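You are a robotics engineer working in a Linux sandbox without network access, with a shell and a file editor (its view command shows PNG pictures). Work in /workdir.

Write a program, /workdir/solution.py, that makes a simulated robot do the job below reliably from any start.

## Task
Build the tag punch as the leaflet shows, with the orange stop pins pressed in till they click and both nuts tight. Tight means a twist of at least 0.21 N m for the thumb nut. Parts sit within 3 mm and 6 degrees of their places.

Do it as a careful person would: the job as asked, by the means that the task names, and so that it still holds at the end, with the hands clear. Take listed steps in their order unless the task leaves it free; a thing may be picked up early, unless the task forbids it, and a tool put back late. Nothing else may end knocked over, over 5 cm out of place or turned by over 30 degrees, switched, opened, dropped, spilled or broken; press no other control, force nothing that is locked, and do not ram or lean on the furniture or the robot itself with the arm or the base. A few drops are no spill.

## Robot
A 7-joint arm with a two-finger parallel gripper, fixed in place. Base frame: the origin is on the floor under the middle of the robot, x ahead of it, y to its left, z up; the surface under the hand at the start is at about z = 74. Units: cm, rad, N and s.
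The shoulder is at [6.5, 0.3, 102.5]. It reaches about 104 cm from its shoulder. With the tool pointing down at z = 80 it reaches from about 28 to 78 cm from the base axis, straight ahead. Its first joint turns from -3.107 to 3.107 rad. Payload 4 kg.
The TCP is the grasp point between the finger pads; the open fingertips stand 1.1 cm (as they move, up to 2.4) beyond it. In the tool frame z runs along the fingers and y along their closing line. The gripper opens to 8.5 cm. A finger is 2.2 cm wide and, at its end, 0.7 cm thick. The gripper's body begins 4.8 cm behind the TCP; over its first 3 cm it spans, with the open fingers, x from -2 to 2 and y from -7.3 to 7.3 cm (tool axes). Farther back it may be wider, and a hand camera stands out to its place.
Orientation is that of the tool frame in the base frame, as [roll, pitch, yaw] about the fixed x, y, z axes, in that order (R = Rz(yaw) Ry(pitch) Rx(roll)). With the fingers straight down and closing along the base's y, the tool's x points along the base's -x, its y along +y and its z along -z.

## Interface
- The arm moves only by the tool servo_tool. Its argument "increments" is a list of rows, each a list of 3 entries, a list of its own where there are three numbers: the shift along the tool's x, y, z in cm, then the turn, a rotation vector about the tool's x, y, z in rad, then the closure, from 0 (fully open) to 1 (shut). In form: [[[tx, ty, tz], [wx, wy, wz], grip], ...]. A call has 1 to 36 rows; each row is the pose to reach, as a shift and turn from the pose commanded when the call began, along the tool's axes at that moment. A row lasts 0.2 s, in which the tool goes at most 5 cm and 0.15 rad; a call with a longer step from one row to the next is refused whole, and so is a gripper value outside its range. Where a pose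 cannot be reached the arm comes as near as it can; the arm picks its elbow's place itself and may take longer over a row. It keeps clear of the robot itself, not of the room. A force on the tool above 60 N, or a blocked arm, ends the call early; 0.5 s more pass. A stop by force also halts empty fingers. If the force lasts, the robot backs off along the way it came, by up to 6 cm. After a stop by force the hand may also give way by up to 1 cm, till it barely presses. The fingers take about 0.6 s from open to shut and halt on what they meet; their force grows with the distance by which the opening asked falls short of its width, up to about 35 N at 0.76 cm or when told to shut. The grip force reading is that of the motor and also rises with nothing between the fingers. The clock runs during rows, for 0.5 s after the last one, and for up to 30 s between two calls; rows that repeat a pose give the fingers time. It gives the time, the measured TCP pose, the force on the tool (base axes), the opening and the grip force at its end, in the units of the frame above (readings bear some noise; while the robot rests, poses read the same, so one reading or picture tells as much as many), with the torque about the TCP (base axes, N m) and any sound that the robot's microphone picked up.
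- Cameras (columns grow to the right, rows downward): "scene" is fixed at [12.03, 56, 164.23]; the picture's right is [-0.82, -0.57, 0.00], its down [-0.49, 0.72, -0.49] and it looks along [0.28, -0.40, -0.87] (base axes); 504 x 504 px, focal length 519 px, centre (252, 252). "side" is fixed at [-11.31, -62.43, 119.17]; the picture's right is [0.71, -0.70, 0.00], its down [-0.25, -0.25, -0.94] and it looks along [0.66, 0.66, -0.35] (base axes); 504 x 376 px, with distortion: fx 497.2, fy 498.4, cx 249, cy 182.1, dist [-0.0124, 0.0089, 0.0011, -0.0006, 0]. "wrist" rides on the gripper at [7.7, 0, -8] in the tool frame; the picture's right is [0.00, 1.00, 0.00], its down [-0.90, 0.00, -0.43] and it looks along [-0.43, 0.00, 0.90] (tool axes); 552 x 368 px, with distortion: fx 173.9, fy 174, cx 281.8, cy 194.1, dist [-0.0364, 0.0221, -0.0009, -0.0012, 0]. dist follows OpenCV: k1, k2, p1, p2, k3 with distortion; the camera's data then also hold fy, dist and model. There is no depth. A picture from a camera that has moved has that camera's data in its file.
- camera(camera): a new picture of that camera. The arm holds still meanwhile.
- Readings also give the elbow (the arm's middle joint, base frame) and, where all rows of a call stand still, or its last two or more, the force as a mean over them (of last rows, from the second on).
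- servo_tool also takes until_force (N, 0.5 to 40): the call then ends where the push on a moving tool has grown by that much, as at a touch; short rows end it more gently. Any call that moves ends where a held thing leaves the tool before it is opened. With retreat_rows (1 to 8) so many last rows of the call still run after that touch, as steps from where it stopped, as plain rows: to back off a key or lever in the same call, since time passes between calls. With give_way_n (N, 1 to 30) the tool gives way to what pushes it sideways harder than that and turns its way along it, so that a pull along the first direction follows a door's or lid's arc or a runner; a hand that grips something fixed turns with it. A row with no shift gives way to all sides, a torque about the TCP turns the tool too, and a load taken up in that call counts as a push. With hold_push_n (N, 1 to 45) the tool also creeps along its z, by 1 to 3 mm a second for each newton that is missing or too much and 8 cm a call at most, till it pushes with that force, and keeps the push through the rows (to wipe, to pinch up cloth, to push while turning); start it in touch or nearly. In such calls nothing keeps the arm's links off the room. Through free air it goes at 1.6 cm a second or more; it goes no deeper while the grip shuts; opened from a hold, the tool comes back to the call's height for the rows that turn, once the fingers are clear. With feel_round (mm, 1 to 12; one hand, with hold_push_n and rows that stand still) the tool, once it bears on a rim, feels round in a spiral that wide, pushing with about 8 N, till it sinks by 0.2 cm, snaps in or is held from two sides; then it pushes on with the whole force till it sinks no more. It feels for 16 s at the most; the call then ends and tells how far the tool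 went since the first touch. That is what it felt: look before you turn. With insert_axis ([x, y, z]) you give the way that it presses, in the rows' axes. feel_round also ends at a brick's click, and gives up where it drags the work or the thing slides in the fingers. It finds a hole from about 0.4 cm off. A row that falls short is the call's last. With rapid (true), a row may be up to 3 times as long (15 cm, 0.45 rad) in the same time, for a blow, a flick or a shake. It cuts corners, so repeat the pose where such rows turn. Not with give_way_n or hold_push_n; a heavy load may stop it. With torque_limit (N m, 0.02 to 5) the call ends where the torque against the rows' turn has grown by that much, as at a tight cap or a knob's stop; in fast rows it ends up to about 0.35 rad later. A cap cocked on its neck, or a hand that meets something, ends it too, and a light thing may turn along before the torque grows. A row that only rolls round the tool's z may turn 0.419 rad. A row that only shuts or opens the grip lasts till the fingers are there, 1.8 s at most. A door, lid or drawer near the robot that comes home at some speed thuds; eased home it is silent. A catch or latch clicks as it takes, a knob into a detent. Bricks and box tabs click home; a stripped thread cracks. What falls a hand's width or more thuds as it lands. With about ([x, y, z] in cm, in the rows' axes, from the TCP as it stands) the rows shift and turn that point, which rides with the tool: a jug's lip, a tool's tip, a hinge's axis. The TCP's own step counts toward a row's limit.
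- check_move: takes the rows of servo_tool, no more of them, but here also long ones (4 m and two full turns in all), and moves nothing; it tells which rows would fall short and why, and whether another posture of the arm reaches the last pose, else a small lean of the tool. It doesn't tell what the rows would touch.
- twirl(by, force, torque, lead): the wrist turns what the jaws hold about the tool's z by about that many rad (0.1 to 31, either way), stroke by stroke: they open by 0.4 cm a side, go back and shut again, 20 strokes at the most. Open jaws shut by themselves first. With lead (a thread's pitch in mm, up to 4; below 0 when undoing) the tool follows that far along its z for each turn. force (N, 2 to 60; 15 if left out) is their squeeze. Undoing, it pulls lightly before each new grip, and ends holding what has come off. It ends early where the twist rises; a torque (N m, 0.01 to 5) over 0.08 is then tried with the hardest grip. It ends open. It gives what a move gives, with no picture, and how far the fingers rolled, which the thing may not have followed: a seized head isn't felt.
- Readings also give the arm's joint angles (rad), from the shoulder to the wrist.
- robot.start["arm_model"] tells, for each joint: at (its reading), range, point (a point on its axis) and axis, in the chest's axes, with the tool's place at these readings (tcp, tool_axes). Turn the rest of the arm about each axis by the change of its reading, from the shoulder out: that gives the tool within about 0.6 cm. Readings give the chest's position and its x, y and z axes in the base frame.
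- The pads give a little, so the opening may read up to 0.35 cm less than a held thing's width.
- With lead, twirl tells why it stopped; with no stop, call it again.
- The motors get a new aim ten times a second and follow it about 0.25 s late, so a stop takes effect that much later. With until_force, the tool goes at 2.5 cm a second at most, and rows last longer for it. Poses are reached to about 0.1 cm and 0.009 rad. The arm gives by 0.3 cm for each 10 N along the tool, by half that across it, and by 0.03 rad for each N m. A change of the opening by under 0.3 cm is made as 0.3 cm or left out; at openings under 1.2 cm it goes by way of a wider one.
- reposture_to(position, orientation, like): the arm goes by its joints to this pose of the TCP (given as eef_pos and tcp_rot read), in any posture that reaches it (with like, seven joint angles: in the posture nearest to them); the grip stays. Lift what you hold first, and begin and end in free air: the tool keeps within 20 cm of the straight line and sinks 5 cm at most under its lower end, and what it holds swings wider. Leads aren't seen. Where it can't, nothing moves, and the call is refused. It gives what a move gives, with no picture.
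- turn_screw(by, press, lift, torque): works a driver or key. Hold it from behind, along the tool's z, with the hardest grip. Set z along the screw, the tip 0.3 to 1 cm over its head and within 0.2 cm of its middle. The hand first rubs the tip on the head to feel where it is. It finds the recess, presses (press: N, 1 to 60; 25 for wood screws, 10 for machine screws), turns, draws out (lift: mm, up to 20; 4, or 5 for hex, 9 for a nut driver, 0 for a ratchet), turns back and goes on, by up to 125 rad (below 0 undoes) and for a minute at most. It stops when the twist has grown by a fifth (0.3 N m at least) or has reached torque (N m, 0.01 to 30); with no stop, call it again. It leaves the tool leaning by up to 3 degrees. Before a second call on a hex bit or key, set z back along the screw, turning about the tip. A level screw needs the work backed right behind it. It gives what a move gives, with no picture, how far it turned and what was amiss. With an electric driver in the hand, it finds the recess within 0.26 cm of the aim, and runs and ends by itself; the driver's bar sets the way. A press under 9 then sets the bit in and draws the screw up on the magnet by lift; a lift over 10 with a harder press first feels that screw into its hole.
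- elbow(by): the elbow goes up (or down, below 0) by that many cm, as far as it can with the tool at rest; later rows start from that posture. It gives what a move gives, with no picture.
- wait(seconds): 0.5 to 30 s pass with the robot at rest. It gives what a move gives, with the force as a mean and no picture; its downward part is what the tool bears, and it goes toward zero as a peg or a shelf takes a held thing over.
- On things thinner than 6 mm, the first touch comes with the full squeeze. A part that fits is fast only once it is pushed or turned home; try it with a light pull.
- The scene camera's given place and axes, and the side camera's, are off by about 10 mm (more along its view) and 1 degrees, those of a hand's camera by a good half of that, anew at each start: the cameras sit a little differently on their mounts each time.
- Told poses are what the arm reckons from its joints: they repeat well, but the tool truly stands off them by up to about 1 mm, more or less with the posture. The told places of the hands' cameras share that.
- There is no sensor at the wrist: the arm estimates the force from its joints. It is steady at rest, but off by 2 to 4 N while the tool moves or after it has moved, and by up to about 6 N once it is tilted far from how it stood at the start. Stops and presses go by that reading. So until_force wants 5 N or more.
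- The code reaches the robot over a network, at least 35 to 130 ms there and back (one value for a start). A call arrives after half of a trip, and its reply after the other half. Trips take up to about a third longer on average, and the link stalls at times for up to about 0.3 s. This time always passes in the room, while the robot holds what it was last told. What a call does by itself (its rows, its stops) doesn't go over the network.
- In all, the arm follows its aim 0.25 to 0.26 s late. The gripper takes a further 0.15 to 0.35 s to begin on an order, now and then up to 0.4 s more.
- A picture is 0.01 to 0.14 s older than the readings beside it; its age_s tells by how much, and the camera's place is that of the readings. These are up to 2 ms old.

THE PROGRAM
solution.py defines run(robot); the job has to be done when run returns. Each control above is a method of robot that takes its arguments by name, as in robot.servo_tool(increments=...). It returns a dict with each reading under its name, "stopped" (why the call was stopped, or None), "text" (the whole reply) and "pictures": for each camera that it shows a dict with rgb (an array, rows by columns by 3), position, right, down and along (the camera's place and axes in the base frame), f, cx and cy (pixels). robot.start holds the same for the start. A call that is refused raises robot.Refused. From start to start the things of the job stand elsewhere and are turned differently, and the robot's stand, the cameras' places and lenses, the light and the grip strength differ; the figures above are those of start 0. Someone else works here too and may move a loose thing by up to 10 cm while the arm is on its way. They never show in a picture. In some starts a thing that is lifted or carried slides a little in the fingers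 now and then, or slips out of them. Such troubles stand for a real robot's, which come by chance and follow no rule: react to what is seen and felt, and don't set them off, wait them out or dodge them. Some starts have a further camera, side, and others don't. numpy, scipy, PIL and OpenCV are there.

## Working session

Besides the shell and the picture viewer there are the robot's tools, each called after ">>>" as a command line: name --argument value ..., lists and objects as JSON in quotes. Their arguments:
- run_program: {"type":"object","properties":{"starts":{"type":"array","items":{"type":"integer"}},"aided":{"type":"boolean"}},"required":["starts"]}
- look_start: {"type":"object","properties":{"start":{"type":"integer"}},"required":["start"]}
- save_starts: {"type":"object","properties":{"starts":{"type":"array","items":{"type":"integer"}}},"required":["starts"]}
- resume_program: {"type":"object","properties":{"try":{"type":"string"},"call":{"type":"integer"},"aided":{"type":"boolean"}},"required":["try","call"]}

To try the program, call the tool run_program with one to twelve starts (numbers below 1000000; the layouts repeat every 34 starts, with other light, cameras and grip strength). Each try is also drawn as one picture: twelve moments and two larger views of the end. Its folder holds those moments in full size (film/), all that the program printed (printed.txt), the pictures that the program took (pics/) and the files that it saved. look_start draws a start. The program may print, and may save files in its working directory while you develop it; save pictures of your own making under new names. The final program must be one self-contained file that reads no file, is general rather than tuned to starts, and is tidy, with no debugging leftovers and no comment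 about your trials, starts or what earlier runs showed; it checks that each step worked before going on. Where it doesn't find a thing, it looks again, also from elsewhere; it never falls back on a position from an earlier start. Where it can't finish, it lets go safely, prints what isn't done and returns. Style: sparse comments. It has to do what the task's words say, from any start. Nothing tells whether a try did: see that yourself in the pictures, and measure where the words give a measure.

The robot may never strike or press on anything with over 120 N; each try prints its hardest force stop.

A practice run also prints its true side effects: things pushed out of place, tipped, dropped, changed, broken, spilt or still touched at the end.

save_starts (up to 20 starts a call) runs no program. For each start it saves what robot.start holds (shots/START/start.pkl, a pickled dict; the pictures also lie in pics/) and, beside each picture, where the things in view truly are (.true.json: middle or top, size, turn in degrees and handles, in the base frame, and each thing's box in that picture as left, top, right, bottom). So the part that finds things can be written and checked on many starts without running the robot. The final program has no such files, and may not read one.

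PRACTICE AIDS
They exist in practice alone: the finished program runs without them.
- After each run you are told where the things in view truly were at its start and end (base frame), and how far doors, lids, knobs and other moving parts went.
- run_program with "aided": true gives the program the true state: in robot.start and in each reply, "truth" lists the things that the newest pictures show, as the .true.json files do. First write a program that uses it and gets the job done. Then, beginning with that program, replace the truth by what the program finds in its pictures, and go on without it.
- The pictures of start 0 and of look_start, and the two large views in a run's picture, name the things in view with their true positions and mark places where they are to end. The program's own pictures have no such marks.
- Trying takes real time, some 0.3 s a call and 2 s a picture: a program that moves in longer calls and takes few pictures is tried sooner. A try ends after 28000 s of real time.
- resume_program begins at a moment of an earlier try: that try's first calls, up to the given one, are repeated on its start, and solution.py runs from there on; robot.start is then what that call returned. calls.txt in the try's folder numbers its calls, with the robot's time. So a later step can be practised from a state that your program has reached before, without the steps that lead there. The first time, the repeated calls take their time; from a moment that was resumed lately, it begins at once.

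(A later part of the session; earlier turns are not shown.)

```bash
cd /workdir && cat src/15_parts.py src/45_bench.py
```

```text
# ---------------------------------------------------------------- the parts

def circle(x, y, z, radius):
    a = np.linspace(0, 2 * np.pi, int(14 + 16 * radius), endpoint=False)
    return (np.c_[x + radius * np.cos(a), y + radius * np.sin(a), z + 0 * a], np.c_[-np.sin(a), np.cos(a), 0 * a])


def stroke(a, b):
    a, b = np.array(a, float), np.array(b, float)
    n = int(np.ceil(np.linalg.norm(b - a) / 0.35))
    return a + np.outer((np.arange(n) + 0.5) / n, b - a), np.tile(unit(b - a), (n, 1))


@dataclass(eq=False)
class Kind:
    """A part's shape, from the middle of its underside. The first solid is the one that is gripped."""
    name: str
    colour: str
    solids: list
    holes: list = ()
    plain: bool = False  # top and sides look alike, so that only the outline shows well
    stand: float = 0.0  # height of the rack or block that it is laid out on
    grip: float = 0.15  # height of the fingertips above its underside
    squeeze: float = 9.0
    slope: float = 0.0

    def __post_init__(self):
        self.body = self.solids[0]
        self.round = self.body.round
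        self.width = 2 * self.body.half[1]
        self.centre = self.body.frame.p
        self.height = self.centre[2] + self.body.half[2]
        self.reversible = len(self.solids) == 1
        self.flip = Pose(2 * self.centre, turn([np.pi, 0, 0]))

    def lying(self, yaw=0.0):
        """The pose of a round part on its side, its middle over the origin. A punch leans on its tip."""
        return level(self.width / 2 * UP, yaw) * Pose(R=turn([0, np.pi / 2 - self.slope, 0])) * Pose(-self.centre)

    def across(self, hold):
        """The width between the fingers: a part is held by its sides, or else by its ends."""
        return self.height if abs(hold.R[1, 2]) > 0.7 else self.width

    def edges(self, eye):
        """Points and tangents of the edges that show best from eye, in the part's own frame."""
        side = 1 if eye[2] > self.centre[2] else -1
        face = self.height if side > 0 else lowest(self.solids, Pose())
        sidelong = self.round and abs(unit(eye - self.centre)[2]) < 0.55
        curves = [circle(x, y, face, radius) for x, y, radius in self.holes if not sidelong]
        for solid in self.solids:
            (x, y, z), (a, b, c) = solid.frame.p, solid.half
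            near, far = z + side * c, z - side * c
            if solid.round:
                toward = np.arctan2(eye[1] - y, eye[0] - x)
                spread = np.arccos(min(1.0, a / max(apart(eye, (x, y)), 1e-6)))
                points, tangents = circle(x, y, near, a)
                facing = (points - (x, y, near)) @ flat(toward) > a * np.cos(spread)
                rim = facing != (side * (eye[2] - near) > 0) if sidelong else slice(None)
                curves.append((points[rim], tangents[rim]))
                if self.plain or c > 3 * a or sidelong:
                    flanks = [np.array([x, y, 0]) + a * flat(toward + s * spread) for s in (-1, 1)]
                    curves += [stroke(p + near * UP, p + far * UP) for p in flanks if spread > 0.5]
                    curves.append((points[facing] + (far - near) * UP, tangents[facing]))
            else:
                corners = np.array([(a, b), (-a, b), (-a, -b), (a, -b), (a, b)]) + (x, y)
                facing = [eye[1] > y + b, eye[0] < x - a, eye[1] < y - b, eye[0] > x + a]
                for p, q, faces in zip(corners, corners[1:], facing):
                    at = far if self.plain and faces else near
                    curves.append(stroke((*p, at), (*q, at)))
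        points, tangents = (np.vstack(part) for part in zip(*curves))
        shown = ~hidden(points, eye, self.solids, -0.03)
        return points[shown], tangents[shown]


POSTS = (-7.8, 7.8)
POCKETS = (-4.2, 0.0, 4.2)
PIN_HOLES = ((-4.0, 3.7), (4.0, 3.7))
BASE_TOP, POST_TOP, NUT_TIGHT, STUD_TOP = 2.2, 9.9, 10.35, 12.15
LEAD = 0.125


def ring(name, colour, radius, height, bore, **more):
    return Kind(name, colour, [drum(radius, 0, height)], [(0, 0, bore)], **more)


def plate(name, colour, height, bore=None, **more):
    holes = [(x, 0, 0.64) for x in POSTS] + [(x, 0, bore) for x in POCKETS if bore]
    return Kind(name, colour, [box((-9.7, 9.7), (-2, 2), (0, height))], holes, stand=1.2, **more)


BASE = Kind("base", "other", [box((-10, 10), (-4.0, 5.2), (0, BASE_TOP))]
            + [drum(0.6, BASE_TOP, POST_TOP - 0.25, x) for x in POSTS]
            + [drum(0.29, STUD_TOP - 0.1, STUD_TOP, x) for x in POSTS],
            [(x, 0, 0.84) for x in POCKETS] + [(x, y, 0.33) for x, y in PIN_HOLES])
STUDS = [drum(0.4, POST_TOP - 0.25, STUD_TOP, x) for x in POSTS]
BUTTON = Kind("die button", "black", [drum(0.79, 0.03, 1.76)], [(0, 0, 0.37)], plain=True, grip=0.75)
COLLAR = ring("spacer collar", "yellow", 1.17, 0.8, 0.67, grip=0.12)
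SPRING = Kind("rubber spring", "red", [drum(1.38, 0.15, 2.3)], [(0, 0, 0.62)], plain=True, grip=0.5, squeeze=0.65)
WASHER = ring("washer", "grey", 1.17, 0.4, 0.46, stand=1.1, grip=-0.25)
NUT = Kind("thumb nut", "yellow", [drum(1.47, 0.4, 1.5), drum(1.05, 0, 0.4)], [(0, 0, 0.47)], grip=0.3)
PIN = Kind("stop pin", "orange", [drum(0.69, 0.8, 2.6), drum(0.28, 0, 0.8)], plain=True, stand=3.6, grip=1.25)
SHANK = Kind("stop pin's shank", "grey", [drum(0.15, 0, 0.8)])
PUNCH = Kind("hole punch", "grey", [drum(0.62, 3.9, 4.75), drum(0.25, 0, 3.9)], grip=3.95, slope=0.097)
# On its side the polished punch mirrors the table, so that only its upper part shows.
GLINT = Kind("hole punch", "grey", [drum(0.46, 3.9, 4.75), drum(0.18, 0, 3.9)])
DIE_PLATE = plate("die plate", "grey", 0.8, 0.86)
STRIPPER = plate("stripper plate", "yellow", 0.8, 0.36)
PUNCH_PLATE = plate("punch plate", "black", 0.8, 0.32, plain=True)
HEAD_PLATE = plate("head plate", "blue", 1.2, grip=0.3)
BLOCK = Kind("pin block", "timber", [box((-11.1, 11.1), (-2.2, 2.2), (0, 4.4))])
STAND = Kind("washer stand", "timber", [box((-5, 5), (-1, 1), (0, 0.4))]
             + [box((x - 0.7, x + 0.7), (-1.8, 1.8), (0, 1.1)) for x in (-3, 3)])
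HOLDERS = {PIN: BLOCK, WASHER: STAND}
NESTS = {BLOCK: (-9, -4.5, 0, 4.5, 9), STAND: (-3, 3)}
LEAFLET = Kind("leaflet", "white", [box((-21, 21), (0, 29.7), (-0.3, 0))])


@dataclass(eq=False)
class Thing:
    kind: Kind
    pose: Pose
    views: tuple = ()  # the close pictures in which it was made out, if it had to be searched for

    @property
    def solids(self):
        return [solid.placed(self.pose) for solid in self.kind.solids]

    @property
    def middle(self):
        return self.pose.at(self.kind.centre)

    @property
    def fallen(self):
        return self.kind.round and self.pose.R[2, 2] < 0.999

    @property
    def faint(self):
        return self.kind is PUNCH and self.pose.tilt > 1

    @property
    def rolling(self):
        """Whether it lies on its side on the bare table, its x axis pointing down."""
        return self.pose.R[2, 0] < -0.99 and abs(self.middle[2] - TABLE - self.kind.width / 2) < 0.04


@dataclass(eq=False)
class Seat:
    """A part's place in the base's frame."""
    kind: Kind
    x: float
    y: float
    z: float
    gates: tuple  # heights at which it may catch on its way down
    catch: float  # how far off it may be and still go in
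    drop: float = 0.0  # the last of the way, where the fingers cannot follow

    def pose(self, z, spin=0.0):
        return level((self.x, self.y, z), spin)


ON_POSTS = (STUD_TOP, POST_TOP)
SEATS = [*[Seat(BUTTON, x, 0, 1.2, (BASE_TOP,), 0.05, 0.42) for x in POCKETS],
         *[Seat(PIN, x, y, 1.4, (BASE_TOP,), 0.09) for x, y in PIN_HOLES],
         Seat(DIE_PLATE, 0, 0, 2.2, (*ON_POSTS, 3.0), 0.08),
         *[Seat(COLLAR, x, 0, 3.0, ON_POSTS, 0.1, 2.1) for x in POSTS],
         Seat(STRIPPER, 0, 0, 3.8, ON_POSTS, 0.08),
         *[Seat(SPRING, x, 0, 4.6, ON_POSTS, 0.1, 0.15) for x in POSTS],
         Seat(PUNCH_PLATE, 0, 0, 7.0, ON_POSTS, 0.08),
         *[Seat(PUNCH, x, 0, 4.0, (7.8, 4.6), 0.08, 0.1) for x in POCKETS],
         Seat(HEAD_PLATE, 0, 0, 8.8, ON_POSTS, 0.08),
         *[Seat(WASHER, x, 0, 10.0, (STUD_TOP,), 0.1, 0.45) for x in POSTS],
         *[Seat(NUT, x, 0, 11.07, (STUD_TOP,), 0.1) for x in POSTS]]


# ---------------------------------------------------------------- what stands on the table

FIXED = 1e-3
WIDE = (8, 6, 4, 3, 2, 1.5, 1.5)
ROLLING = [FIXED, 0.3, 0.3, 0.1, FIXED, FIXED]


def solids_of(things):
    return [solid for thing in things for solid in thing.solids]


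def settle(kind, pose, views, others):
    """Fits a part that rests near this pose. A plate may lie aslant."""
    if kind.round:
        return fit(kind, pose, views, [0.3, 0.3, 0.01, FIXED, FIXED, FIXED], others, (2, 1.5, 1.5))
    best = fit(kind, pose, views, [0.5, 0.5, 0.05, FIXED, FIXED, 0.04], others, WIDE[2:])
    if kind.stand and 0.2 < best[1] < (0.75 if kind.plain else 0.97):
        for roll, pitch in [(roll, pitch) for roll in (0, -0.3, 0.3) for pitch in (0, -0.09, 0.09)]:
            guess = level((*best[0].p[:2], TABLE + 0.6), best[0].yaw) * Pose(R=turn([roll, pitch, 0]))
            tried = fit(kind, guess, views, [0.5, 0.5, 0.6, 0.2, 0.06, 0.04], others, WIDE[1:])
            if tried[1] > best[1] + 0.02:
                best = tried
            if best[1] > 0.97:
                break
    return best


def slid_along(kind, pose, view, others):
    """The place along its length where a plate fits much better than at pose, or None. Its long edges fit anywhere."""
    if kind.round:
        return None
    guesses = [pose] + [align(kind, pose * Pose((x, 0, 0)), [view], (1, 0, 0), others) for x in range(-8, 9, 2)]
    fits = [fit(kind, guess, [view], [0.3, 0.2, 0.1, 0.02, 0.05, 0.02], others, pivot=kind.centre) for guess in guesses]
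    best, support = max(fits, key=lambda entry: entry[1])
    note("along[%.2f %.2f %.1f]" % (fits[0][1], support, pose.local(best.p)[0]), end=" ")  #D
    return best if support > max(fits[0][1] + 0.1, 0.5) and apart(best.p, pose.p) > 0.5 else None


def fit_leaflet(guesses, views):
    best = guesses[0], 0.0
    for guess in guesses:
        best = max(best, fit(LEAFLET, guess, views, [1, 0.5, 0.5, 0.02, FIXED, 0.03], (), WIDE), key=lambda entry: entry[1])
        if best[1] > 0.75:
            break
    note("leaflet %.2f" % best[1], best[0].p.round(1), round(best[0].yaw, 2))  #D
    return Thing(LEAFLET, best[0])


def attitudes(kind, yaw):
    """The ways in which a part may have come to rest."""
    if not kind.round:
        return [turn(yaw * UP) @ turn([roll, pitch, 0])
                for roll in (0, -0.3, 0.3, -0.6, 0.6) for pitch in (0, -0.1, 0.1, -0.2, 0.2)]
    rings = ((0, 1), (0.45, 6), (1.0, 8), (1.5, 10)) if kind.reversible else ((0, 1), (0.3, 5), (1.45, 16), (1.9, 8), (np.pi, 1))
    return [turn(2 * np.pi * k / count * UP) @ turn([0, tilt, 0]) for tilt, count in rings for k in range(count)]


def plain_rest(kind, pose):
    """The pose on end, or the one lying on the bare table, that a round part's pose is close to, and its slack."""
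    x, y, z = pose.at(kind.centre)
    axis = pose.R[:, 2]
    if abs(axis[2]) > 0.95:
        rest = Pose() if axis[2] > 0 else Pose(kind.height * UP, kind.flip.R)
        z -= rest.at(kind.centre)[2]
        on_table = z < TABLE + 0.25
        yield rest.moved((x, y, TABLE if on_table else z)), [0.3, 0.3, FIXED if on_table else 0.2] + [FIXED] * 3
    elif abs(axis[2]) < 0.35 and z < TABLE + kind.width / 2 + 0.7:
        yield kind.lying(np.arctan2(axis[1], axis[0])).moved((x, y, TABLE)), ROLLING


def tumble(kind, guesses, views, others):
    """Fits a part freely from each of these guesses; gives the best pose, and how well it is borne out."""
    free = [0.5, 0.5, 0.5] + ([0.4, 0.4, FIXED] if kind.round else [0.2, 0.08, 0.05])

    def tried(pose, slack, reaches=(3, 2, 1.5, 1.5)):
        pose, support = fit(kind, pose, views, slack, others, reaches, kind.centre)
        sunk = TABLE - min(solid.placed(pose).skin(0.5)[:, 2].min() for solid in kind.solids)
        return support * min(1.0, 0.4 + likeness(kind, pose, views, others)) - max(sunk - 0.15, 0), pose

    first = sorted((tried(pose, free, (5, 3) if kind.round else WIDE[:4]) for pose in guesses), key=score_of)[::-1]
    support, pose = max((tried(pose, free) for _, pose in first[:5]), key=score_of)
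    if kind.reversible and pose.R[2, 2] < 0:
        pose = pose * kind.flip
    if kind in (PIN, NUT):
        support, pose = max((support, pose), tried(pose * kind.flip, free), key=score_of)
    # Where it fits nearly as well, a round part is taken to stand on end, or to lie on the bare table.
    starts = [pose] + [guess for guess in guesses if kind in (PIN, PUNCH) and guess.tilt > 1.3]
    plain = [tried(*rest) for start in starts if kind.round for rest in plain_rest(kind, start)]
    if plain:
        plain_support, plain_pose = max(plain, key=score_of)
        if plain_support > support - (0.15 if kind in (PIN, PUNCH) else 0.08) or abs(pose.R[2, 2]) > 0.998:
            return max(support, plain_support), plain_pose
    return support, pose


def right_way_round(pin, views, others):
    """A pin's outline is much the same end for end; its bright shank tells."""
    this, other = (likeness(SHANK, pose, views, others + [PIN.body.placed(pose)]) for pose in (pin, pin * PIN.flip))
    note("shank %.2f %.2f" % (this, other), end="")  #D
    return pin * PIN.flip if other > this + 0.15 else pin


def in_the_open(punch, views):
    """Whether the table shows on both sides of a lying punch's shank."""
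    shank, across = punch.at(np.outer(np.arange(0.5, 3.5, 0.5), UP)), 0.7 * unit(np.cross(punch.R[:, 2], UP))
    return all(np.mean([view.shade(view.project(side)[None], "green") for view in views]) > 0.6
               for side in (shank + across, shank - across))


class Bench:
    def __init__(self):
        self.base = self.leaflet = self.outline = None
        self.loose, self.fitted, self.clutter, self.bare = [], [], np.zeros((0, 3)), []

    def stack(self, base=None):
        return [Thing(part.kind, (base or self.base.pose) * part.pose) for part in self.fitted]

    def things(self, but=None):
        return [thing for thing in [self.base, self.leaflet, *self.stack(), *self.loose] if thing is not but]

    def screens(self, near, but=None):
        """The solids that may hide a part at this place."""
        return solids_of(thing for thing in self.things(but) if apart(thing.middle, near) < 22)

    def obstacles(self, but=None):
        """What the hand has to keep clear of; not the part that it is to take, nor the rack right under that."""
        floor = lowest(but.kind.solids, but.pose) + 0.2 if but else TABLE
        return Obstacles(self.things(but), self.clutter[self.clutter[:, 2] > floor] + 0.2 * UP)

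    def lay_out(self, views):
        """Finds the table top, the leaflet and the base; at first the base also serves to calibrate the camera."""
        plan = Plan(views, (35, 10), 85, 0.5)
        self.outline, leaflets = plan.table(), plan.leaflets()
        plan = Plan(views, (35, 10), 85, 0.5, Thing(LEAFLET, leaflets[0]).solids)
        guesses = [level(pose.at(BASE.centre * (1, 1, 0)), pose.yaw + flip) * Pose(BASE.centre * (-1, -1, 0))
                   for _, pose in plan.peaks(BASE, Pose(), plan.mask(self.outline), 5) for flip in (0, np.pi)]
        if self.base:
            guesses = [self.base.pose] + [pose for pose in guesses if apart(pose.p, self.base.pose.p) < 16
                                          and angle_between(pose, self.base.pose) < np.pi / 2]
        camera = views[0].camera
        mount, found = camera.mount, []
        for guess in guesses:
            camera.mount = mount
            found.append((*fit(BASE, guess, views, [0.5, 0.5, 0.01, FIXED, FIXED, 0.03], solids_of(self.stack(guess)),
                               WIDE, calibrate=not self.base), camera.mount))
        pose, support, camera.mount = max(found, key=lambda entry: entry[1])
        note("base", [round(entry[1], 2) for entry in found], pose.p, round(pose.yaw, 3))  #D
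        if support < (0.5 if self.base else 0.55):
            camera.mount = mount
            raise Setback("the base is not to be seen")
        self.base = Thing(BASE, level((*pose.p[:2], TABLE), pose.yaw))
        self.leaflet = fit_leaflet(leaflets, views)

    def take_stock(self, views, kinds):
        """Finds these loose parts where they stand as laid out, the large ones first, and what else lies about."""
        known, self.loose, self.outline = self.loose, [], Plan(views, (35, 10), 85, 0.5).table()
        self.leaflet = fit_leaflet([self.leaflet.pose], views)
        coarse, fine = (Plan(views, self.base.pose.p, 64, step, self.leaflet.solids) for step in (0.4, 0.25))
        self.bare = coarse.bare_places(self.outline)
        kinds = [BLOCK, STAND] + kinds
        for kind in sorted(dict.fromkeys(kinds), key=lambda kind: kind.round):
            plan, count = fine if kind.round else coarse, kinds.count(kind)
            holders = [thing for thing in self.loose if thing.kind is HOLDERS.get(kind)]
            allowed = plan.mask(self.outline) & ~plan.under([thing for thing in [self.base, *self.loose] if thing not in holders], 0.3)
            guesses = plan.peaks(kind, Pose(kind.stand * UP), allowed, count + (7 if kind.round else 2 if kind.stand else 3))
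            guesses += [(0.3, Pose(holder.pose.at((x, 0, kind.stand)))) for holder in holders for x in NESTS[holder.kind]]
            guesses += [(0.3, thing.pose) for thing in known if thing.kind is kind and not thing.views]
            found = []
            for match, pose in guesses:
                if match > (0.25 if kind.round else 0.18):
                    pose, support = settle(kind, pose, views, self.screens(pose.p))
                    if kind.round or likeness(kind, pose, views, self.screens(pose.p)) > 0.2:
                        found.append((support + 0.4 * match, pose, support))
            found = distinct(kind, sorted(found, key=score_of, reverse=True))
            note("  ", kind.name, *["%.2f/%.2f" % (entry[2], (entry[0] - entry[2]) / 0.4) for entry in found[:count + 1]], end=";")  #D
            self.loose += [Thing(kind, pose) for _, pose, support in found[:count] if support > 0.55]
        self.clutter = np.zeros((0, 3))
        for colour, height in (("wood", 1.2), ("red", 2.4), ("blue", 2.4)):
            shown = (coarse.layer(colour, height)[0] > 0.5) & coarse.mask(self.outline) & ~coarse.under(self.things(), 0.5)
            shown = cv2.morphologyEx(shown.astype(np.uint8), cv2.MORPH_OPEN, np.ones((2, 2))) > 0
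            self.clutter = np.vstack([self.clutter, coarse.cells[shown] + height * UP])
        note("clutter", len(self.clutter))  #D

    def patches(self, kind, views, near, span, step, count):
        """Maps what lies about near, without the known things of a part's colour, and finds patches like that part."""
        alike = [thing for thing in self.things() if thing.kind.colour in (kind.colour, "white")
                 or (thing.kind is BASE and kind.colour == "grey")]
        studs = [stud.placed(self.base.pose) for stud in STUDS if kind.colour == "grey"]
        covers = solids_of(thing for thing in self.stack() if thing.kind.colour != kind.colour)
        plan = Plan(views, near, span, step, solids_of(alike) + studs, covers)
        x, y, _ = np.moveaxis(level(self.leaflet.pose.p, self.leaflet.pose.yaw).local(plan.cells), -1, 0)
        easel = (np.abs(x) < 22.5) & (y > 0)
        return plan.patches(kind, plan.mask(self.outline) & ~easel, plan.under([self.base], 0.5), count)

    def leads(self, kind, views, near):
        """Places where a missing part may lie, the likeliest first."""
        patches = self.patches(kind, views, near, *((48, 0.25, 20) if kind.round else (60, 0.5, 2)))
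        found = [(score, pose.at(kind.centre)) for score, pose in patches]
        found.sort(key=lambda entry: apart(entry[1], near) / 80 - entry[0])
        note("leads", *["%.2f%s" % (score, place.round(1)) for score, place in found[:6]])  #D
        return [place for _, place in found]

    def borne(self, thing):
        """Whether a part in this pose would rest on something, and not lie within anything."""
        skin = np.vstack([solid.skin(0.4) for solid in thing.solids])
        others = self.screens(thing.middle)
        blocks = [solid for solid in others if not (solid.round and thing.kind.holes and solid.half[0] < 0.65)]
        gaps = np.min([skin[:, 2] - TABLE] + [solid.distance(skin) for solid in others], 0)
        props = skin[gaps < 0.35, :2].astype(np.float32)
        steady = len(props) > 0 and cv2.pointPolygonTest(cv2.convexHull(props), thing.middle[:2].tolist(), True) > -1.5
        on_clutter = skin[:, 2].min() < TABLE + 2.9 and thing.solids[0].distance(self.clutter).min(initial=9) < 1.5
        return (steady or on_clutter) and all(solid.distance(thing.middle) > 0 for solid in blocks)

    def posts_through(self, thing):
        """The middles of those of a part's holes that have a post in them."""
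        holes = [thing.pose.at((x, y, thing.kind.centre[2])) for x, y, _ in thing.kind.holes]
        return [hole for hole in holes for x in POSTS
                if apart(hole, self.base.pose.at((x, 0, 0))) < 0.6 and hole[2] < TABLE + STUD_TOP + 0.3]

    def crowding(self, things):
        """The other loose parts that lie close to these."""
        return [other for other in self.loose if other.kind not in (things[0].kind, BLOCK, STAND)
                and any(other.solids[0].distance(thing.middle) < 5 for thing in things)]

    def make_out(self, kind, views, place):
        """Looks for a part near place, in whatever attitude, and takes it into stock; tells whether it is there."""
        others, starts, found = self.screens(place), [], []
        for match, patch in self.patches(kind, views, place, *((8, 0.15, 3) if kind.round else (22, 0.4, 1))):
            if patch.tilt > 1:
                starts.append((match, [patch * Pose(shift * UP) for shift in (0, -0.5, 0.5, -1, 1)]))
            else:
                middle = patch.at(kind.centre)
                starts.append((match, [Pose(middle, axes) * Pose(-kind.centre) for axes in attitudes(kind, patch.yaw)]))
        if not kind.round and apart(place, self.base.middle) < 12:
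            starts.append((0.0, [self.base.pose.raised(z) for z in np.arange(BASE_TOP, STUD_TOP + 0.5, 0.6)]))
        for match, guesses in starts:
            support, pose = tumble(kind, guesses, views, others)
            if kind is PIN:
                pose = right_way_round(pose, views, others)
            # Only upside down does a nut slide past the start of its thread.
            if kind is NUT and pose.R[2, 2] > 0 and pose.p[2] < TABLE + NUT_TIGHT + 0.2 and self.posts_through(Thing(kind, pose)):
                pose = pose * kind.flip
            thing, evidence = Thing(kind, pose, tuple(views)), support + 0.5 * match
            note("   made out %.2f" % match, guesses[0].at(kind.centre).round(1), "-> %.2f" % support, thing.middle.round(2), pose.R[:, 2].round(2), self.borne(thing))  #D
            shown = sum(len(view.edges(kind, pose, others)[0]) for view in views)
            clear = support > 0.6 or evidence > (0.66 if thing.faint and in_the_open(pose, views) else 0.85)
            if shown > 40 and clear and self.borne(thing):
                found.append((evidence, thing))
        if found:
            thing = max(found, key=score_of)[1]
            for view in views: snap(view, kind, thing.pose, others)  #D
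            self.loose.append(thing)
            self.clutter = self.clutter[thing.solids[0].distance(self.clutter) > 0.5]
        return bool(found)

    def sighted(self, seat, views, z):
        """The height at which a part is seen at its seat, where it should stand at z; None if it is not there."""
        kind, base = seat.kind, self.base.pose
        others = solids_of(thing for thing in [self.base, *self.stack()] if thing.kind is not NUT)
        slack = [0.02, 0.02, 0.3, FIXED, FIXED if kind.round else 0.03, 0.003]
        found = fit(kind, base * seat.pose(z), views, slack, others)
        if found[1] < 0.8:
            tried = [fit(kind, base * seat.pose(guess), views, slack, others)
                     for guess in np.arange(z - 0.8, seat.gates[0] + 0.5, 0.4)]
            found = max([found] + tried, key=lambda entry: entry[1] - 0.12 * (entry is not found))
        pose, support = found
        shade = likeness(kind, pose, views, others)
        note("seen[%.2f %.2f %s]" % (support, shade, (base.local(pose.p) - (seat.x, seat.y, z)).round(2)), end=" ")  #D
        snap(views[0], kind, pose, others)  #D
        return base.local(pose.p)[2] if support > max(0.35, 0.68 - 0.5 * shade) and pose.tilt < 0.03 else None

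    def filled(self, seat, views):
        """Whether a part is seen in this seat. A pin counts even if it still has to be pressed home."""
        proud = 0.3 * (seat.kind is PIN)
        z = self.sighted(seat, views, seat.z + proud)
        return z is not None and abs(z - seat.z - proud) < 0.4 + proud

    def refit(self, thing, views):
        """Corrects a loose part's pose by close pictures; tells whether the part still shows there."""
        kind, others, pose = thing.kind, self.screens(thing.middle, thing), thing.pose
        slack = [0.3, 0.3, 0.005, FIXED, FIXED, FIXED if kind.round else 0.03]
        if thing.rolling:
            slack = ROLLING
        elif thing.fallen:
            slack[2] = 0.3
        elif kind is HEAD_PLATE or (not kind.round and (pose.tilt > 0.02 or thing.views)):
            slack[2:5] = 0.2, 0.1, 0.03
        if not thing.fallen:
            pose = align(kind, pose, views, (0.5, 0.5, 0), others)
        pose, support = fit(kind, pose, views + list(thing.views if thing.fallen else ()), slack, others, pivot=kind.centre)
        note("[%.2f %s]" % (support, (pose.p - thing.pose.p).round(2)), end=" ")  #D
        snap(views[-1], kind, pose, others)  #D
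        newest = views[-1:] if len(views[-1].edges(kind, pose, others)[0]) > 20 else views
        support = fit(kind, pose, newest, [0.05, 0.05] + [FIXED] * 4, others, (1.5,))[1]
        # In the hand's shadow a dark part shows hardly any edges, and a shiny one loses its colour.
        if support < (0.25 if thing.faint else 0.42) and likeness(kind, pose, newest, others) < 0.6:
            return False
        thing.pose = pose
        return True

    def refit_base(self, views, load=(), calibrate=False):
        """Corrects the base's pose. One picture may show little of it, so a large shift has to fit much better."""
        others = [Solid(solid.frame, solid.half + 0.2, solid.round)
                  for solid in self.screens(self.base.middle, self.base) + list(load)]
        loose = [0.2, 0.2, 0.003, 1e-4, 1e-4, 0.02]
        slack = loose if len(views) > 1 else [0.05, 0.05, 0.003, 1e-4, 1e-4, 0.002]
        pose, support = fit(BASE, self.base.pose, views, slack, others, WIDE[0 if calibrate else 3:], calibrate=calibrate)
        if support < 0.6:
            shifted = fit(BASE, self.base.pose, views, loose, others, WIDE[1:])
            if shifted[1] > max(support + 0.2, 0.7):
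                pose, support = shifted
        note("base[%.2f %s %.3f]" % (support, self.base.pose.local(pose.p)[:2].round(2), wrap(pose.yaw - self.base.pose.yaw)), end=" ")  #D
        if support < 0.45:
            raise Setback("the base is not where it was seen")
        self.base.pose = pose
```

```bash
cd /workdir && for s in 110 3 7 12; do echo == $s; grep -nE '^LAY|FLIP|END ' runs/041_start$s/log.txt | cut -c1-330 | head -16; done
```

```text
== 110
8:LAY die button at [24.  48.8 74. ] lean 0.5/-0.5 along -0.2 gap 0.70 twist 0.3 [0.79 [-0.02  0.03 -0.  ]] [0.78 [ 0.02 -0.01  0.  ]] [0.82 [ 0.01 -0.    0.  ]] open 1.6 held [ 0.02  0.   -0.06]
14:END die button 87 [10.18, 54.12, 74.79]
15:END die button 91 [10.18, 54.12, 74.79]
19:LAY rubber spring at [15.5 46.5 74. ] lean 0.5/-0.5 along -0.3 gap 0.70 twist -0.1 [0.79 [0.06 0.08 0.  ]] [0.77 [-0. -0.  0.]] [0.66 [-0.    0.    0.01]] open 2.52 held [-0.03  0.    0.06]
25:END rubber spring 135 [3.62, 60.64, 75.54]
26:END rubber spring 139 [3.62, 60.64, 75.54]
29:LAY spacer collar at [47.6 54.  74. ] lean 0.5/-0.5 along -0.8 gap 0.70 twist -1.4 [1.00 [ 0.06 -0.02 -0.  ]] [0.99 [-0.01  0.01 -0.  ]] [0.77 [-0.  0. -0.]] open 2.39 held [-0.01  0.    0.06]
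33:END spacer collar 185 [61.18, 3.03, 75.17]
34:END spacer collar 189 [61.18, 3.03, 75.17]
36:LAY thumb nut at [29.6 41.7 74. ] lean 0.5/-0.5 along -0.2 gap 0.70 twist -1.6 [1.00 [ 0.01  0.   -0.  ]] [1.00 [-0.03  0.02  0.  ]] [0.73 [ 0.02 -0.01 -0.  ]] open 3.0 held [-0.03  0.    0.03]
379:END real 9780 s, calls 4062, MB 262
== 3
8:LAY die button at [20.7 42.  74. ] lean 0.5/-0.5 along -0.2 gap 0.70 twist 0.1 [0.84 [ 0.01 -0.06 -0.  ]] [0.77 [ 0.   -0.02  0.  ]] [0.76 [-0.    0.01  0.  ]] open 1.59 held [0.05 0.   0.03]
14:END die button 86 [3.83, 59.5, 74.79]
15:END die button 90 [3.83, 59.5, 74.79]
20:LAY rubber spring at [27.3 49.4 74. ] lean 0.5/-0.5 along 0.0 gap 0.70 twist -0.1 [0.84 [ 0.04 -0.01  0.  ]] [0.79 [0.01 0.   0.  ]] [0.78 [0.   0.01 0.01]] open 2.52 held [0.04 0.   0.14]
26:END rubber spring 135 [32.66, 56.53, 75.42]
27:END rubber spring 139 [32.66, 56.53, 75.42]
29:LAY spacer collar at [32.3 34.4 74. ] lean 0.5/-0.5 along -0.4 gap 0.70 twist 2.2 [0.96 [ 0.01 -0.01 -0.  ]] [0.91 [ 0.  0. -0.]] [0.86 [ 0.01  0.   -0.  ]] open 2.37 held [0.01 0.   0.1 ]
161:END real 1701 s, calls 1110, MB 244
== 7
9:LAY die button at [31.2 43.6 74. ] lean 0.5/-0.5 along -0.2 gap 0.70 twist -1.8 [0.87 [-0.02 -0.03  0.  ]] [0.81 [-0.    0.02  0.  ]] [0.84 [0.01 0.   0.  ]] open 1.6 held [ 0.04  0.   -0.02]
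15:END die button 91 [64.59, 1.83, 74.79]
16:END die button 95 [64.59, 1.83, 74.79]
18:LAY rubber spring at [27.8 37.2 74. ] lean 0.5/-0.5 along -0.3 gap 0.70 twist -0.3 [0.94 [0.05 0.09 0.  ]] [0.92 [-0.    0.01  0.  ]] [0.73 [0.01 0.01 0.  ]] open 2.56 held [0.   0.   0.06]
24:END rubber spring 137 [26.48, 46.73, 75.52]
27:LAY spacer collar at [23.7 58.6 74. ] lean 0.5/-0.5 along -0.8 gap 0.70 twist 0.8 [1.00 [ 0.03  0.03 -0.  ]] [0.98 [ 0.   -0.02  0.  ]] [0.87 [0. 0. 0.]] open 2.37 held [0.03 0.   0.03]
31:END spacer collar 180 [4.06, 59.46, 75.17]
32:END spacer collar 184 [4.06, 59.46, 75.17]
35:LAY thumb nut at [46.1 56.7 74. ] lean 0.8/0.8 along 0.8 gap 0.70 twist 1.2 [1.00 [ 0.05 -0.01 -0.  ]] [1.00 [ 0.01  0.   -0.  ]] [0.97 [-0.01  0.01 -0.  ]] open 2.96 held [0.   0.   0.06]
39:FLIP [-0.76  0.65  0.  ] at [16.1 47.4 75.5] lean 0.6/0.9 along 0.8 gap 0.70 twist -2.0 open 2.89 held [ 0.    0.   -0.01]
42:FLIPPED True
44:LAY thumb nut at [45.2 78.9 74. ] lean 0.8/0.8 along 0.8 gap 0.70 twist -0.3 [1.00 [ 0.08 -0.02 -0.  ]] [0.98 [-0.  0. -0.]] [0.89 [ 0. -0. -0.]] open 2.96 held [-0.09  0.    0.  ]
49:FLIP [-0.75  0.66  0.  ] at [16.3 47.3 75.5] lean 0.6/0.9 along 0.8 gap 0.70 twist -2.0 open 2.89 held [-0.03  0.    0.02]
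54:FLIPPED True
197:END real 2126 s, calls 1444, MB 248
== 12
8:LAY die button at [15.8 56.8 74. ] lean 0.5/-0.5 along -0.2 gap 0.70 twist -0.3 [0.87 [0.07 0.02 0.  ]] [0.81 [-0.01 -0.01  0.  ]] [0.79 [-0. -0.  0.]] open 1.56 held [ 0.02  0.   -0.01]
14:END die button 86 [-0.12, 54.37, 74.79]
15:END die button 90 [-0.12, 54.37, 74.79]
20:LAY rubber spring at [24.8 39.8 74. ] lean 0.5/-0.5 along -0.3 gap 0.70 twist -0.1 [0.87 [0.1  0.02 0.  ]] [0.82 [-0.02 -0.01  0.  ]] [0.60 [-0.02 -0.    0.01]] open 2.55 held [-0.03  0.   -0.02]
26:END rubber spring 137 [41.4, 51.04, 75.46]
27:END rubber spring 141 [41.4, 51.04, 75.46]
29:LAY spacer collar at [ 8.4 52.5 74. ] lean 0.5/-0.5 along -0.8 gap 0.70 twist 0.0 [1.00 [ 0.05  0.04 -0.  ]] [0.99 [-0.   -0.01  0.  ]] [0.90 [ 0.  0. -0.]] open 2.37 held [0.02 0.   0.08]
35:END spacer collar 183 [15.89, 54.31, 75.17]
36:END spacer collar 187 [15.89, 54.31, 75.17]
38:LAY thumb nut at [22.9 52.4 74. ] lean 0.5/-0.5 along -0.7 gap 0.70 twist 0.1 [0.98 [ 0.05  0.04 -0.  ]] [0.96 [-0.01 -0.02  0.  ]] [0.81 [ 0. -0.  0.]] open 2.99 held [-0.04  0.    0.07]
44:FLIP [-0.85  0.53 -0.  ] unwind [0.586, 1.192, -1.239, 1.241, 1.1, 1.401, 1.58]
48:FLIPPED True
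50:LAY thumb nut at [ 4.3 45.8 74. ] lean 0.5/-0.5 along -0.7 gap 0.70 twist -0.0 [1.00 [ 0.05  0.04 -0.  ]] [0.95 [-0.   -0.03  0.  ]] [0.84 [ 0.    0.01 -0.  ]] open 2.99 held [-0.03  0.    0.04]
388:END real 12354 s, calls 5073, MB 255
```

```bash
cd /workdir && awk '/^thumb nut t2520/,/^thumb nut t3327/' runs/041_start12/log.txt | cut -c1-900 | head -70
```

```text
thumb nut t2520 #1626 at [35.  54.3 74. ] lean 0.0/0.0 along 0.0 gap 0.70 twist -0.0 [0.79 [ 0.07  0.14 -0.  ]] [0.68 [-0.02 -0.06  0.  ]] [0.55 [-0.03 -0.02  0.  ]] open 2.91 held [-0.03  0.    0.04]
  spin 4.45 twist 1.2 hold[0.59 [-0.03  0.02  0.  ] [ 0.001 -0.001 -0.   ] | 0.67 [-0.1   0.01  0.07] 0.10] base[0.91 [ 0.04 -0.02] -0.001] (-0.0 0.0 -3.0 F-0)->11.06 F[ 0. -0.  0.] seen[0.76 0.39 [-0.04  0.01 -1.12]] 
  SETBACK #1652 the thumb nut is not seen in its seat ['mean force: [0.14, -0.48, 0.35]']

recover t2554 #1652 base [0.97, 0.95, 0.2] [31.888 35.104 74.011] -2.364
leaflet 0.98 [46.4 58.4 74.5] -0.65
base[0.98 [-0.01 -0.03] 0.000] mount [ 0.335  0.492 -0.344] [ 0.01   0.004 -0.009]
seen[0.68 0.70 [-0.03 -0.03 -0.95]] seen[0.33 0.00 [ 0.   -0.01 -0.89]] leaflet 0.98 [46.4 58.4 74.5] -0.65
   pin block 0.99/0.79 0.29/0.25;   washer stand 0.92/0.88 0.32/0.49;   thumb nut 0.99/0.58 0.27/0.26 0.18/0.28;clutter 3207

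thumb nut t2621 #1697 leads 0.68[36.1 42.6 81. ] 0.41[37.4 40.9 84.4] 0.31[38.4 39.4 87.4] 0.33[39.6 35.1 88. ] 0.29[33.4 37.6 75. ] 0.27[37.4 32.6 87.4]

  search at [54.2 -0.1 74.9] #1698
   made out 0.97 [54.2 -0.1 75. ] -> 0.97 [54.25 -0.03 74.95] [-0. -0.  1.] True
   made out 0.13 [52.8 -1.5 80. ] -> 0.06 [52.96 -1.36 80.02] [1.   0.01 0.02] False
   made out 0.12 [54.2  1.8 80. ] -> 0.08 [54.29  1.6  79.83] [-0.09  0.87 -0.48] False
   made out 0.50 [54.2 -0.1 76.4] -> 0.35 [54.17 -0.03 75.47] [ 0.91 -0.42 -0.  ] False

  search at [37.4 40.6 90.3] #1710
   made out 0.79 [37.3 40.7 85. ] -> 0.70 [37.48 40.69 85.02] [-0.  0. -1.] True
   made out 0.49 [39.9 40.  75. ] -> 0.21 [39.4  39.82 75.46] [-0.12 -0.86  0.5 ] False
   made out 0.49 [37.3 42.8 75.4] -> 0.63 [37.7  42.33 75.86] [ 0.8   0.58 -0.14] False
at [54.2 -0.  74. ] lean 0.0/0.0 along 0.0 gap 0.70 twist 0.0 [1.00 [ 0.  0. -0.]] [1.00 [ 0.01  0.01 -0.  ]] [0.93 [ 0.01  0.   -0.  ]] open 2.96 held [-0.03  0.   -0.06]
  spin 3.93 twist 0.7 hold[0.76 [0.01 0.01 0.  ] [-0.006  0.005 -0.   ] | 0.96 [-0.02  0.01 -0.02] 0.03] SLID base[0.90 [ 0.   -0.02] 0.000] (-0.5 0.1 -2.4 F-0)->11.83 F[-1. -1.  2.] (0.6 0.7 -0.4 F6)(-0.9 -0.3 -2.9 F1)->11.83 F[ 0. -1.  2.] (1.2 -0.9 -0.4 F6)(-0.3 0.4 -3.1 F1)->11.78 F[ 1. -1.  3.] (-0.3 -0.8 -2.7 F1)->11.82 F[ 0. -0.  1.] (2.1 0.4 -0.3 F5)(-0.7 0.2 -2.7 F0)->11.78 F[-1. -1.  3.] (1.3 -1.8 -0.8 F6)(1.5 1.6 -0.6 F6)(-0.8 -0.7 -2.9 F1)->11.76 F[-0. -0.  2.] (2.7 -0.7 -0.6 F6)
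  AGAIN   spin 3.93 twist 0.7 hold[0.74 [-0.01  0.03 -0.  ] [ 0.001 -0.003 -0.   ] | 0.80 [-0.05  0.03 -0.01] 0.05] SLID base[0.89 [0.01 0.03] -0.000] (-0.2 -0.2 -2.8 F1)->11.68 F[-2. -1. 10.] (0.2 0.4 -2.7 F-0)->11.79 F[-1.  0.  3.] (-1.0 -0.2 -3.1 F1)->11.77 F[-0. -0.  3.] (0.2 -0.2 -3.2 F0)->11.79 F[ 0. -1.  1.] (-0.1 1.0 -3.2 F1)->11.77 F[-1. -0.  3.] (-0.4 -0.3 -3.3 F1)->11.76 F[-3.  1.  2.] (1.6 0.2 -0.7 F4)(-0.8 0.3 -3.1 F1)->11.77 F[-2. -1.  3.] (0.7 -2.5 -0.7 F6)(0.7 1.4 -0.7 F5)(-1.6 -1.4 -1.0 F4)(1.8 -0.9 -0.9 F2)(-1.0 1.6 -1.0 F4)(-0.9 -2.2 -1.0 F4)(1.5 1.9 -0.9 F4)(-2.2 0.6 -1.0 F3)(1.4 -1.4 -0.9 F4)(0.4 2.2 -0.8 F5)(-2.1 -2.0 -1.1 F4)(2.4 0.3 -1.0 F4)(-1.9 1.4 -0.9 F3)(0.4 -2.2 -1.1 F5)(1.3 2.0 -0.9 F4)(-3.1 -0.0 -1.0 F5)(2.7 -1.0 -1.1 F4)(-1.2 2.6 -0.7 F3)(-1.5 -2.2 -1.1 F4)(2.3 1.1 -1.3 F4)(-3.1 1.1 -1.3 F4)(1.4 -2.9 -1.2 F2)(0.8 3.0 -1.1 F4)(-3.0 -1.9 -1.0 F3)(3.2 -0.3 -
  SETBACK #1906 the thumb nut did not go in []

recover t2916 #1906 
  set down at [19.1 44.7 74. ] tilt 0.0 twist 0.0 hold[0.76 [-0.05 -0.02  0.  ] [-0.008  0.022 -0.   ] | 0.82 [-0.03 -0.03  0.06] 0.04] down -0.10 F[-0. -1.  8.]
base [0.97, 0.95, 0.21] [31.884 35.137 74.007] -2.365
leaflet 0.99 [46.4 58.4 74.6] -0.65
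base[0.99 [-0.    0.01] 0.001] mount [ 0.335  0.492 -0.344] [ 0.01   0.004 -0.009]
leaflet 0.99 [46.4 58.4 74.6] -0.65
   pin block 0.99/0.77 0.25/0.28;   washer stand 0.94/0.88 0.35/0.48;   thumb nut 1.00/0.42 0.32/0.31 0.30/0.27;clutter 3063

thumb nut t3002 #1967 at [19.2 45.  74. ] lean 0.0/0.0 along 0.0 gap 0.70 twist 0.0 [1.00 [-0.01  0.03 -0.  ]] [0.97 [ 0.01  0.   -0.  ]] [0.92 [-0.01  0.   -0.  ]] open 2.96 held [-0.01  0.    0.07]
  spin 4.45 twist 1.2 hold[0.82 [-0.07  0.06 -0.  ] [ 0.001 -0.017 -0.   ] | 0.84 [0.03 0.05 0.09] -0.04] base[0.95 [ 0.01 -0.02] -0.001] (0.0 0.0 -2.7 F2)->11.85 F[ 0. -0.  3.] (0.1 -0.0 -3.0 F2)->11.83 F[-0. -0.  3.] (-0.7 0.1 -2.8 F2)->11.85 F[ 0. -1.  3.] (0.4 -0.6 -0.8 F3)(0.0 1.1 -2.7 F-1)->11.85 F[-1. -1.  2.] (-1.9 -0.6 -0.3 F6)(0.9 -0.6 -0.4 F6)(-0.7 1.0 -3.1 F1)->11.82 F[-0.  0.  3.] (-0.8 -1.5 -0.2 F7)(1.3 1.1 -0.4 F6)(-2.0 -0.5 -0.5 F5)(0.9 -1.2 -0.5 F6)
  AGAIN   spin 4.45 twist 1.2 hold[0.78 [-0.02 -0.02 -0.  ] [-0.015 -0.009 -0.   ] | 0.80 [-0.   -0.02  0.02] -0.02] base[0.97 [ 0. -0.] 0.001] (0.0 -0.1 -2.9 F-0)->11.84 F[-0. -1.  2.] (0.9 -0.4 -0.6 F3)(-0.9 0.3 -2.9 F1)->11.83 F[ 1. -1.  3.] (0.6 -1.3 -0.4 F6)(-0.0 0.4 -3.1 F2)->11.82 F[ 0. -2.  3.] (-0.7 -0.7 -3.1 F1)->11.82 F[-1. -1.  2.] (1.7 -0.7 -0.5 F5)(-0.6 0.8 -3.1 F2)->11.81 F[0. 2. 3.] (-0.4 -1.7 -0.4 F6)(1.8 0.9 -0.7 F6)(-1.2 0.1 -3.0 F1)->11.82 F[-2. -0.  2.] (1.2 -1.8 -0.6 F6)(-0.2 1.5 -0.5 F5)(-0.9 -1.9 -0.6 F5)(2.2 -0.2 -0.8 F5)(-1.1 0.1 -1.4 F2)->11.78 F[0. 3. 1.] (0.7 -2.6 -0.8 F6)(1.5 1.5 -0.6 F5)(-2.8 -0.5 -0.7 F5)(3.0 -1.2 -0.6 F6)(-0.9 2.0 -0.5 F6)(-0.9 -2.4 -0.5 F5)(2.5 1.2 -0.7 F4)(-2.5 0.5 -0.8 F4)(1.4 -2.7 -0.6 F4)(0.7 2.5 -0.9 F4)(-2.6 -1.6 -0.7 F5)(2.9 -0.4 -0.7 F4)(-1.8 2.1 -0.7 F4)(0.3 -3.4 -1.0 F4)(2.2 2.5 -1.0 F4)(-3.1 0.1 -0.9 F5)(2.8 -1.9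 -1.0 F3)(-0.2
  SETBACK #2149 the thumb nut did not go in []

recover t3242 #2149 
  set down at [ 9.5 51.1 74. ] tilt 0.0 twist 0.0 hold[0.71 [-0.07 -0.04  0.  ] [-0.017  0.012  0.   ] | 0.92 [-0.01 -0.05  0.07] 0.02] SLID down 0.03 F[-1. -0.  7.]
base [0.95, 0.93, 0.26] [31.883 35.142 74.014] -2.363
leaflet 0.98 [46.4 58.4 74.6] -0.65
base[0.96 [-0.  0.] -0.000] mount [ 0.335  0.492 -0.344] [ 0.01   0.004 -0.009]
leaflet 0.98 [46.4 58.4 74.6] -0.65
   pin block 0.96/0.69 0.23/0.27;   washer stand 0.91/0.88 0.32/0.49;   thumb nut 1.00/0.72 0.30/0.27 0.15/0.26;clutter 3121

thumb nut t3327 #2209 unwind [1.504, 0.572, 0.829, 1.745, -0.48, 1.033, -1.777]
```

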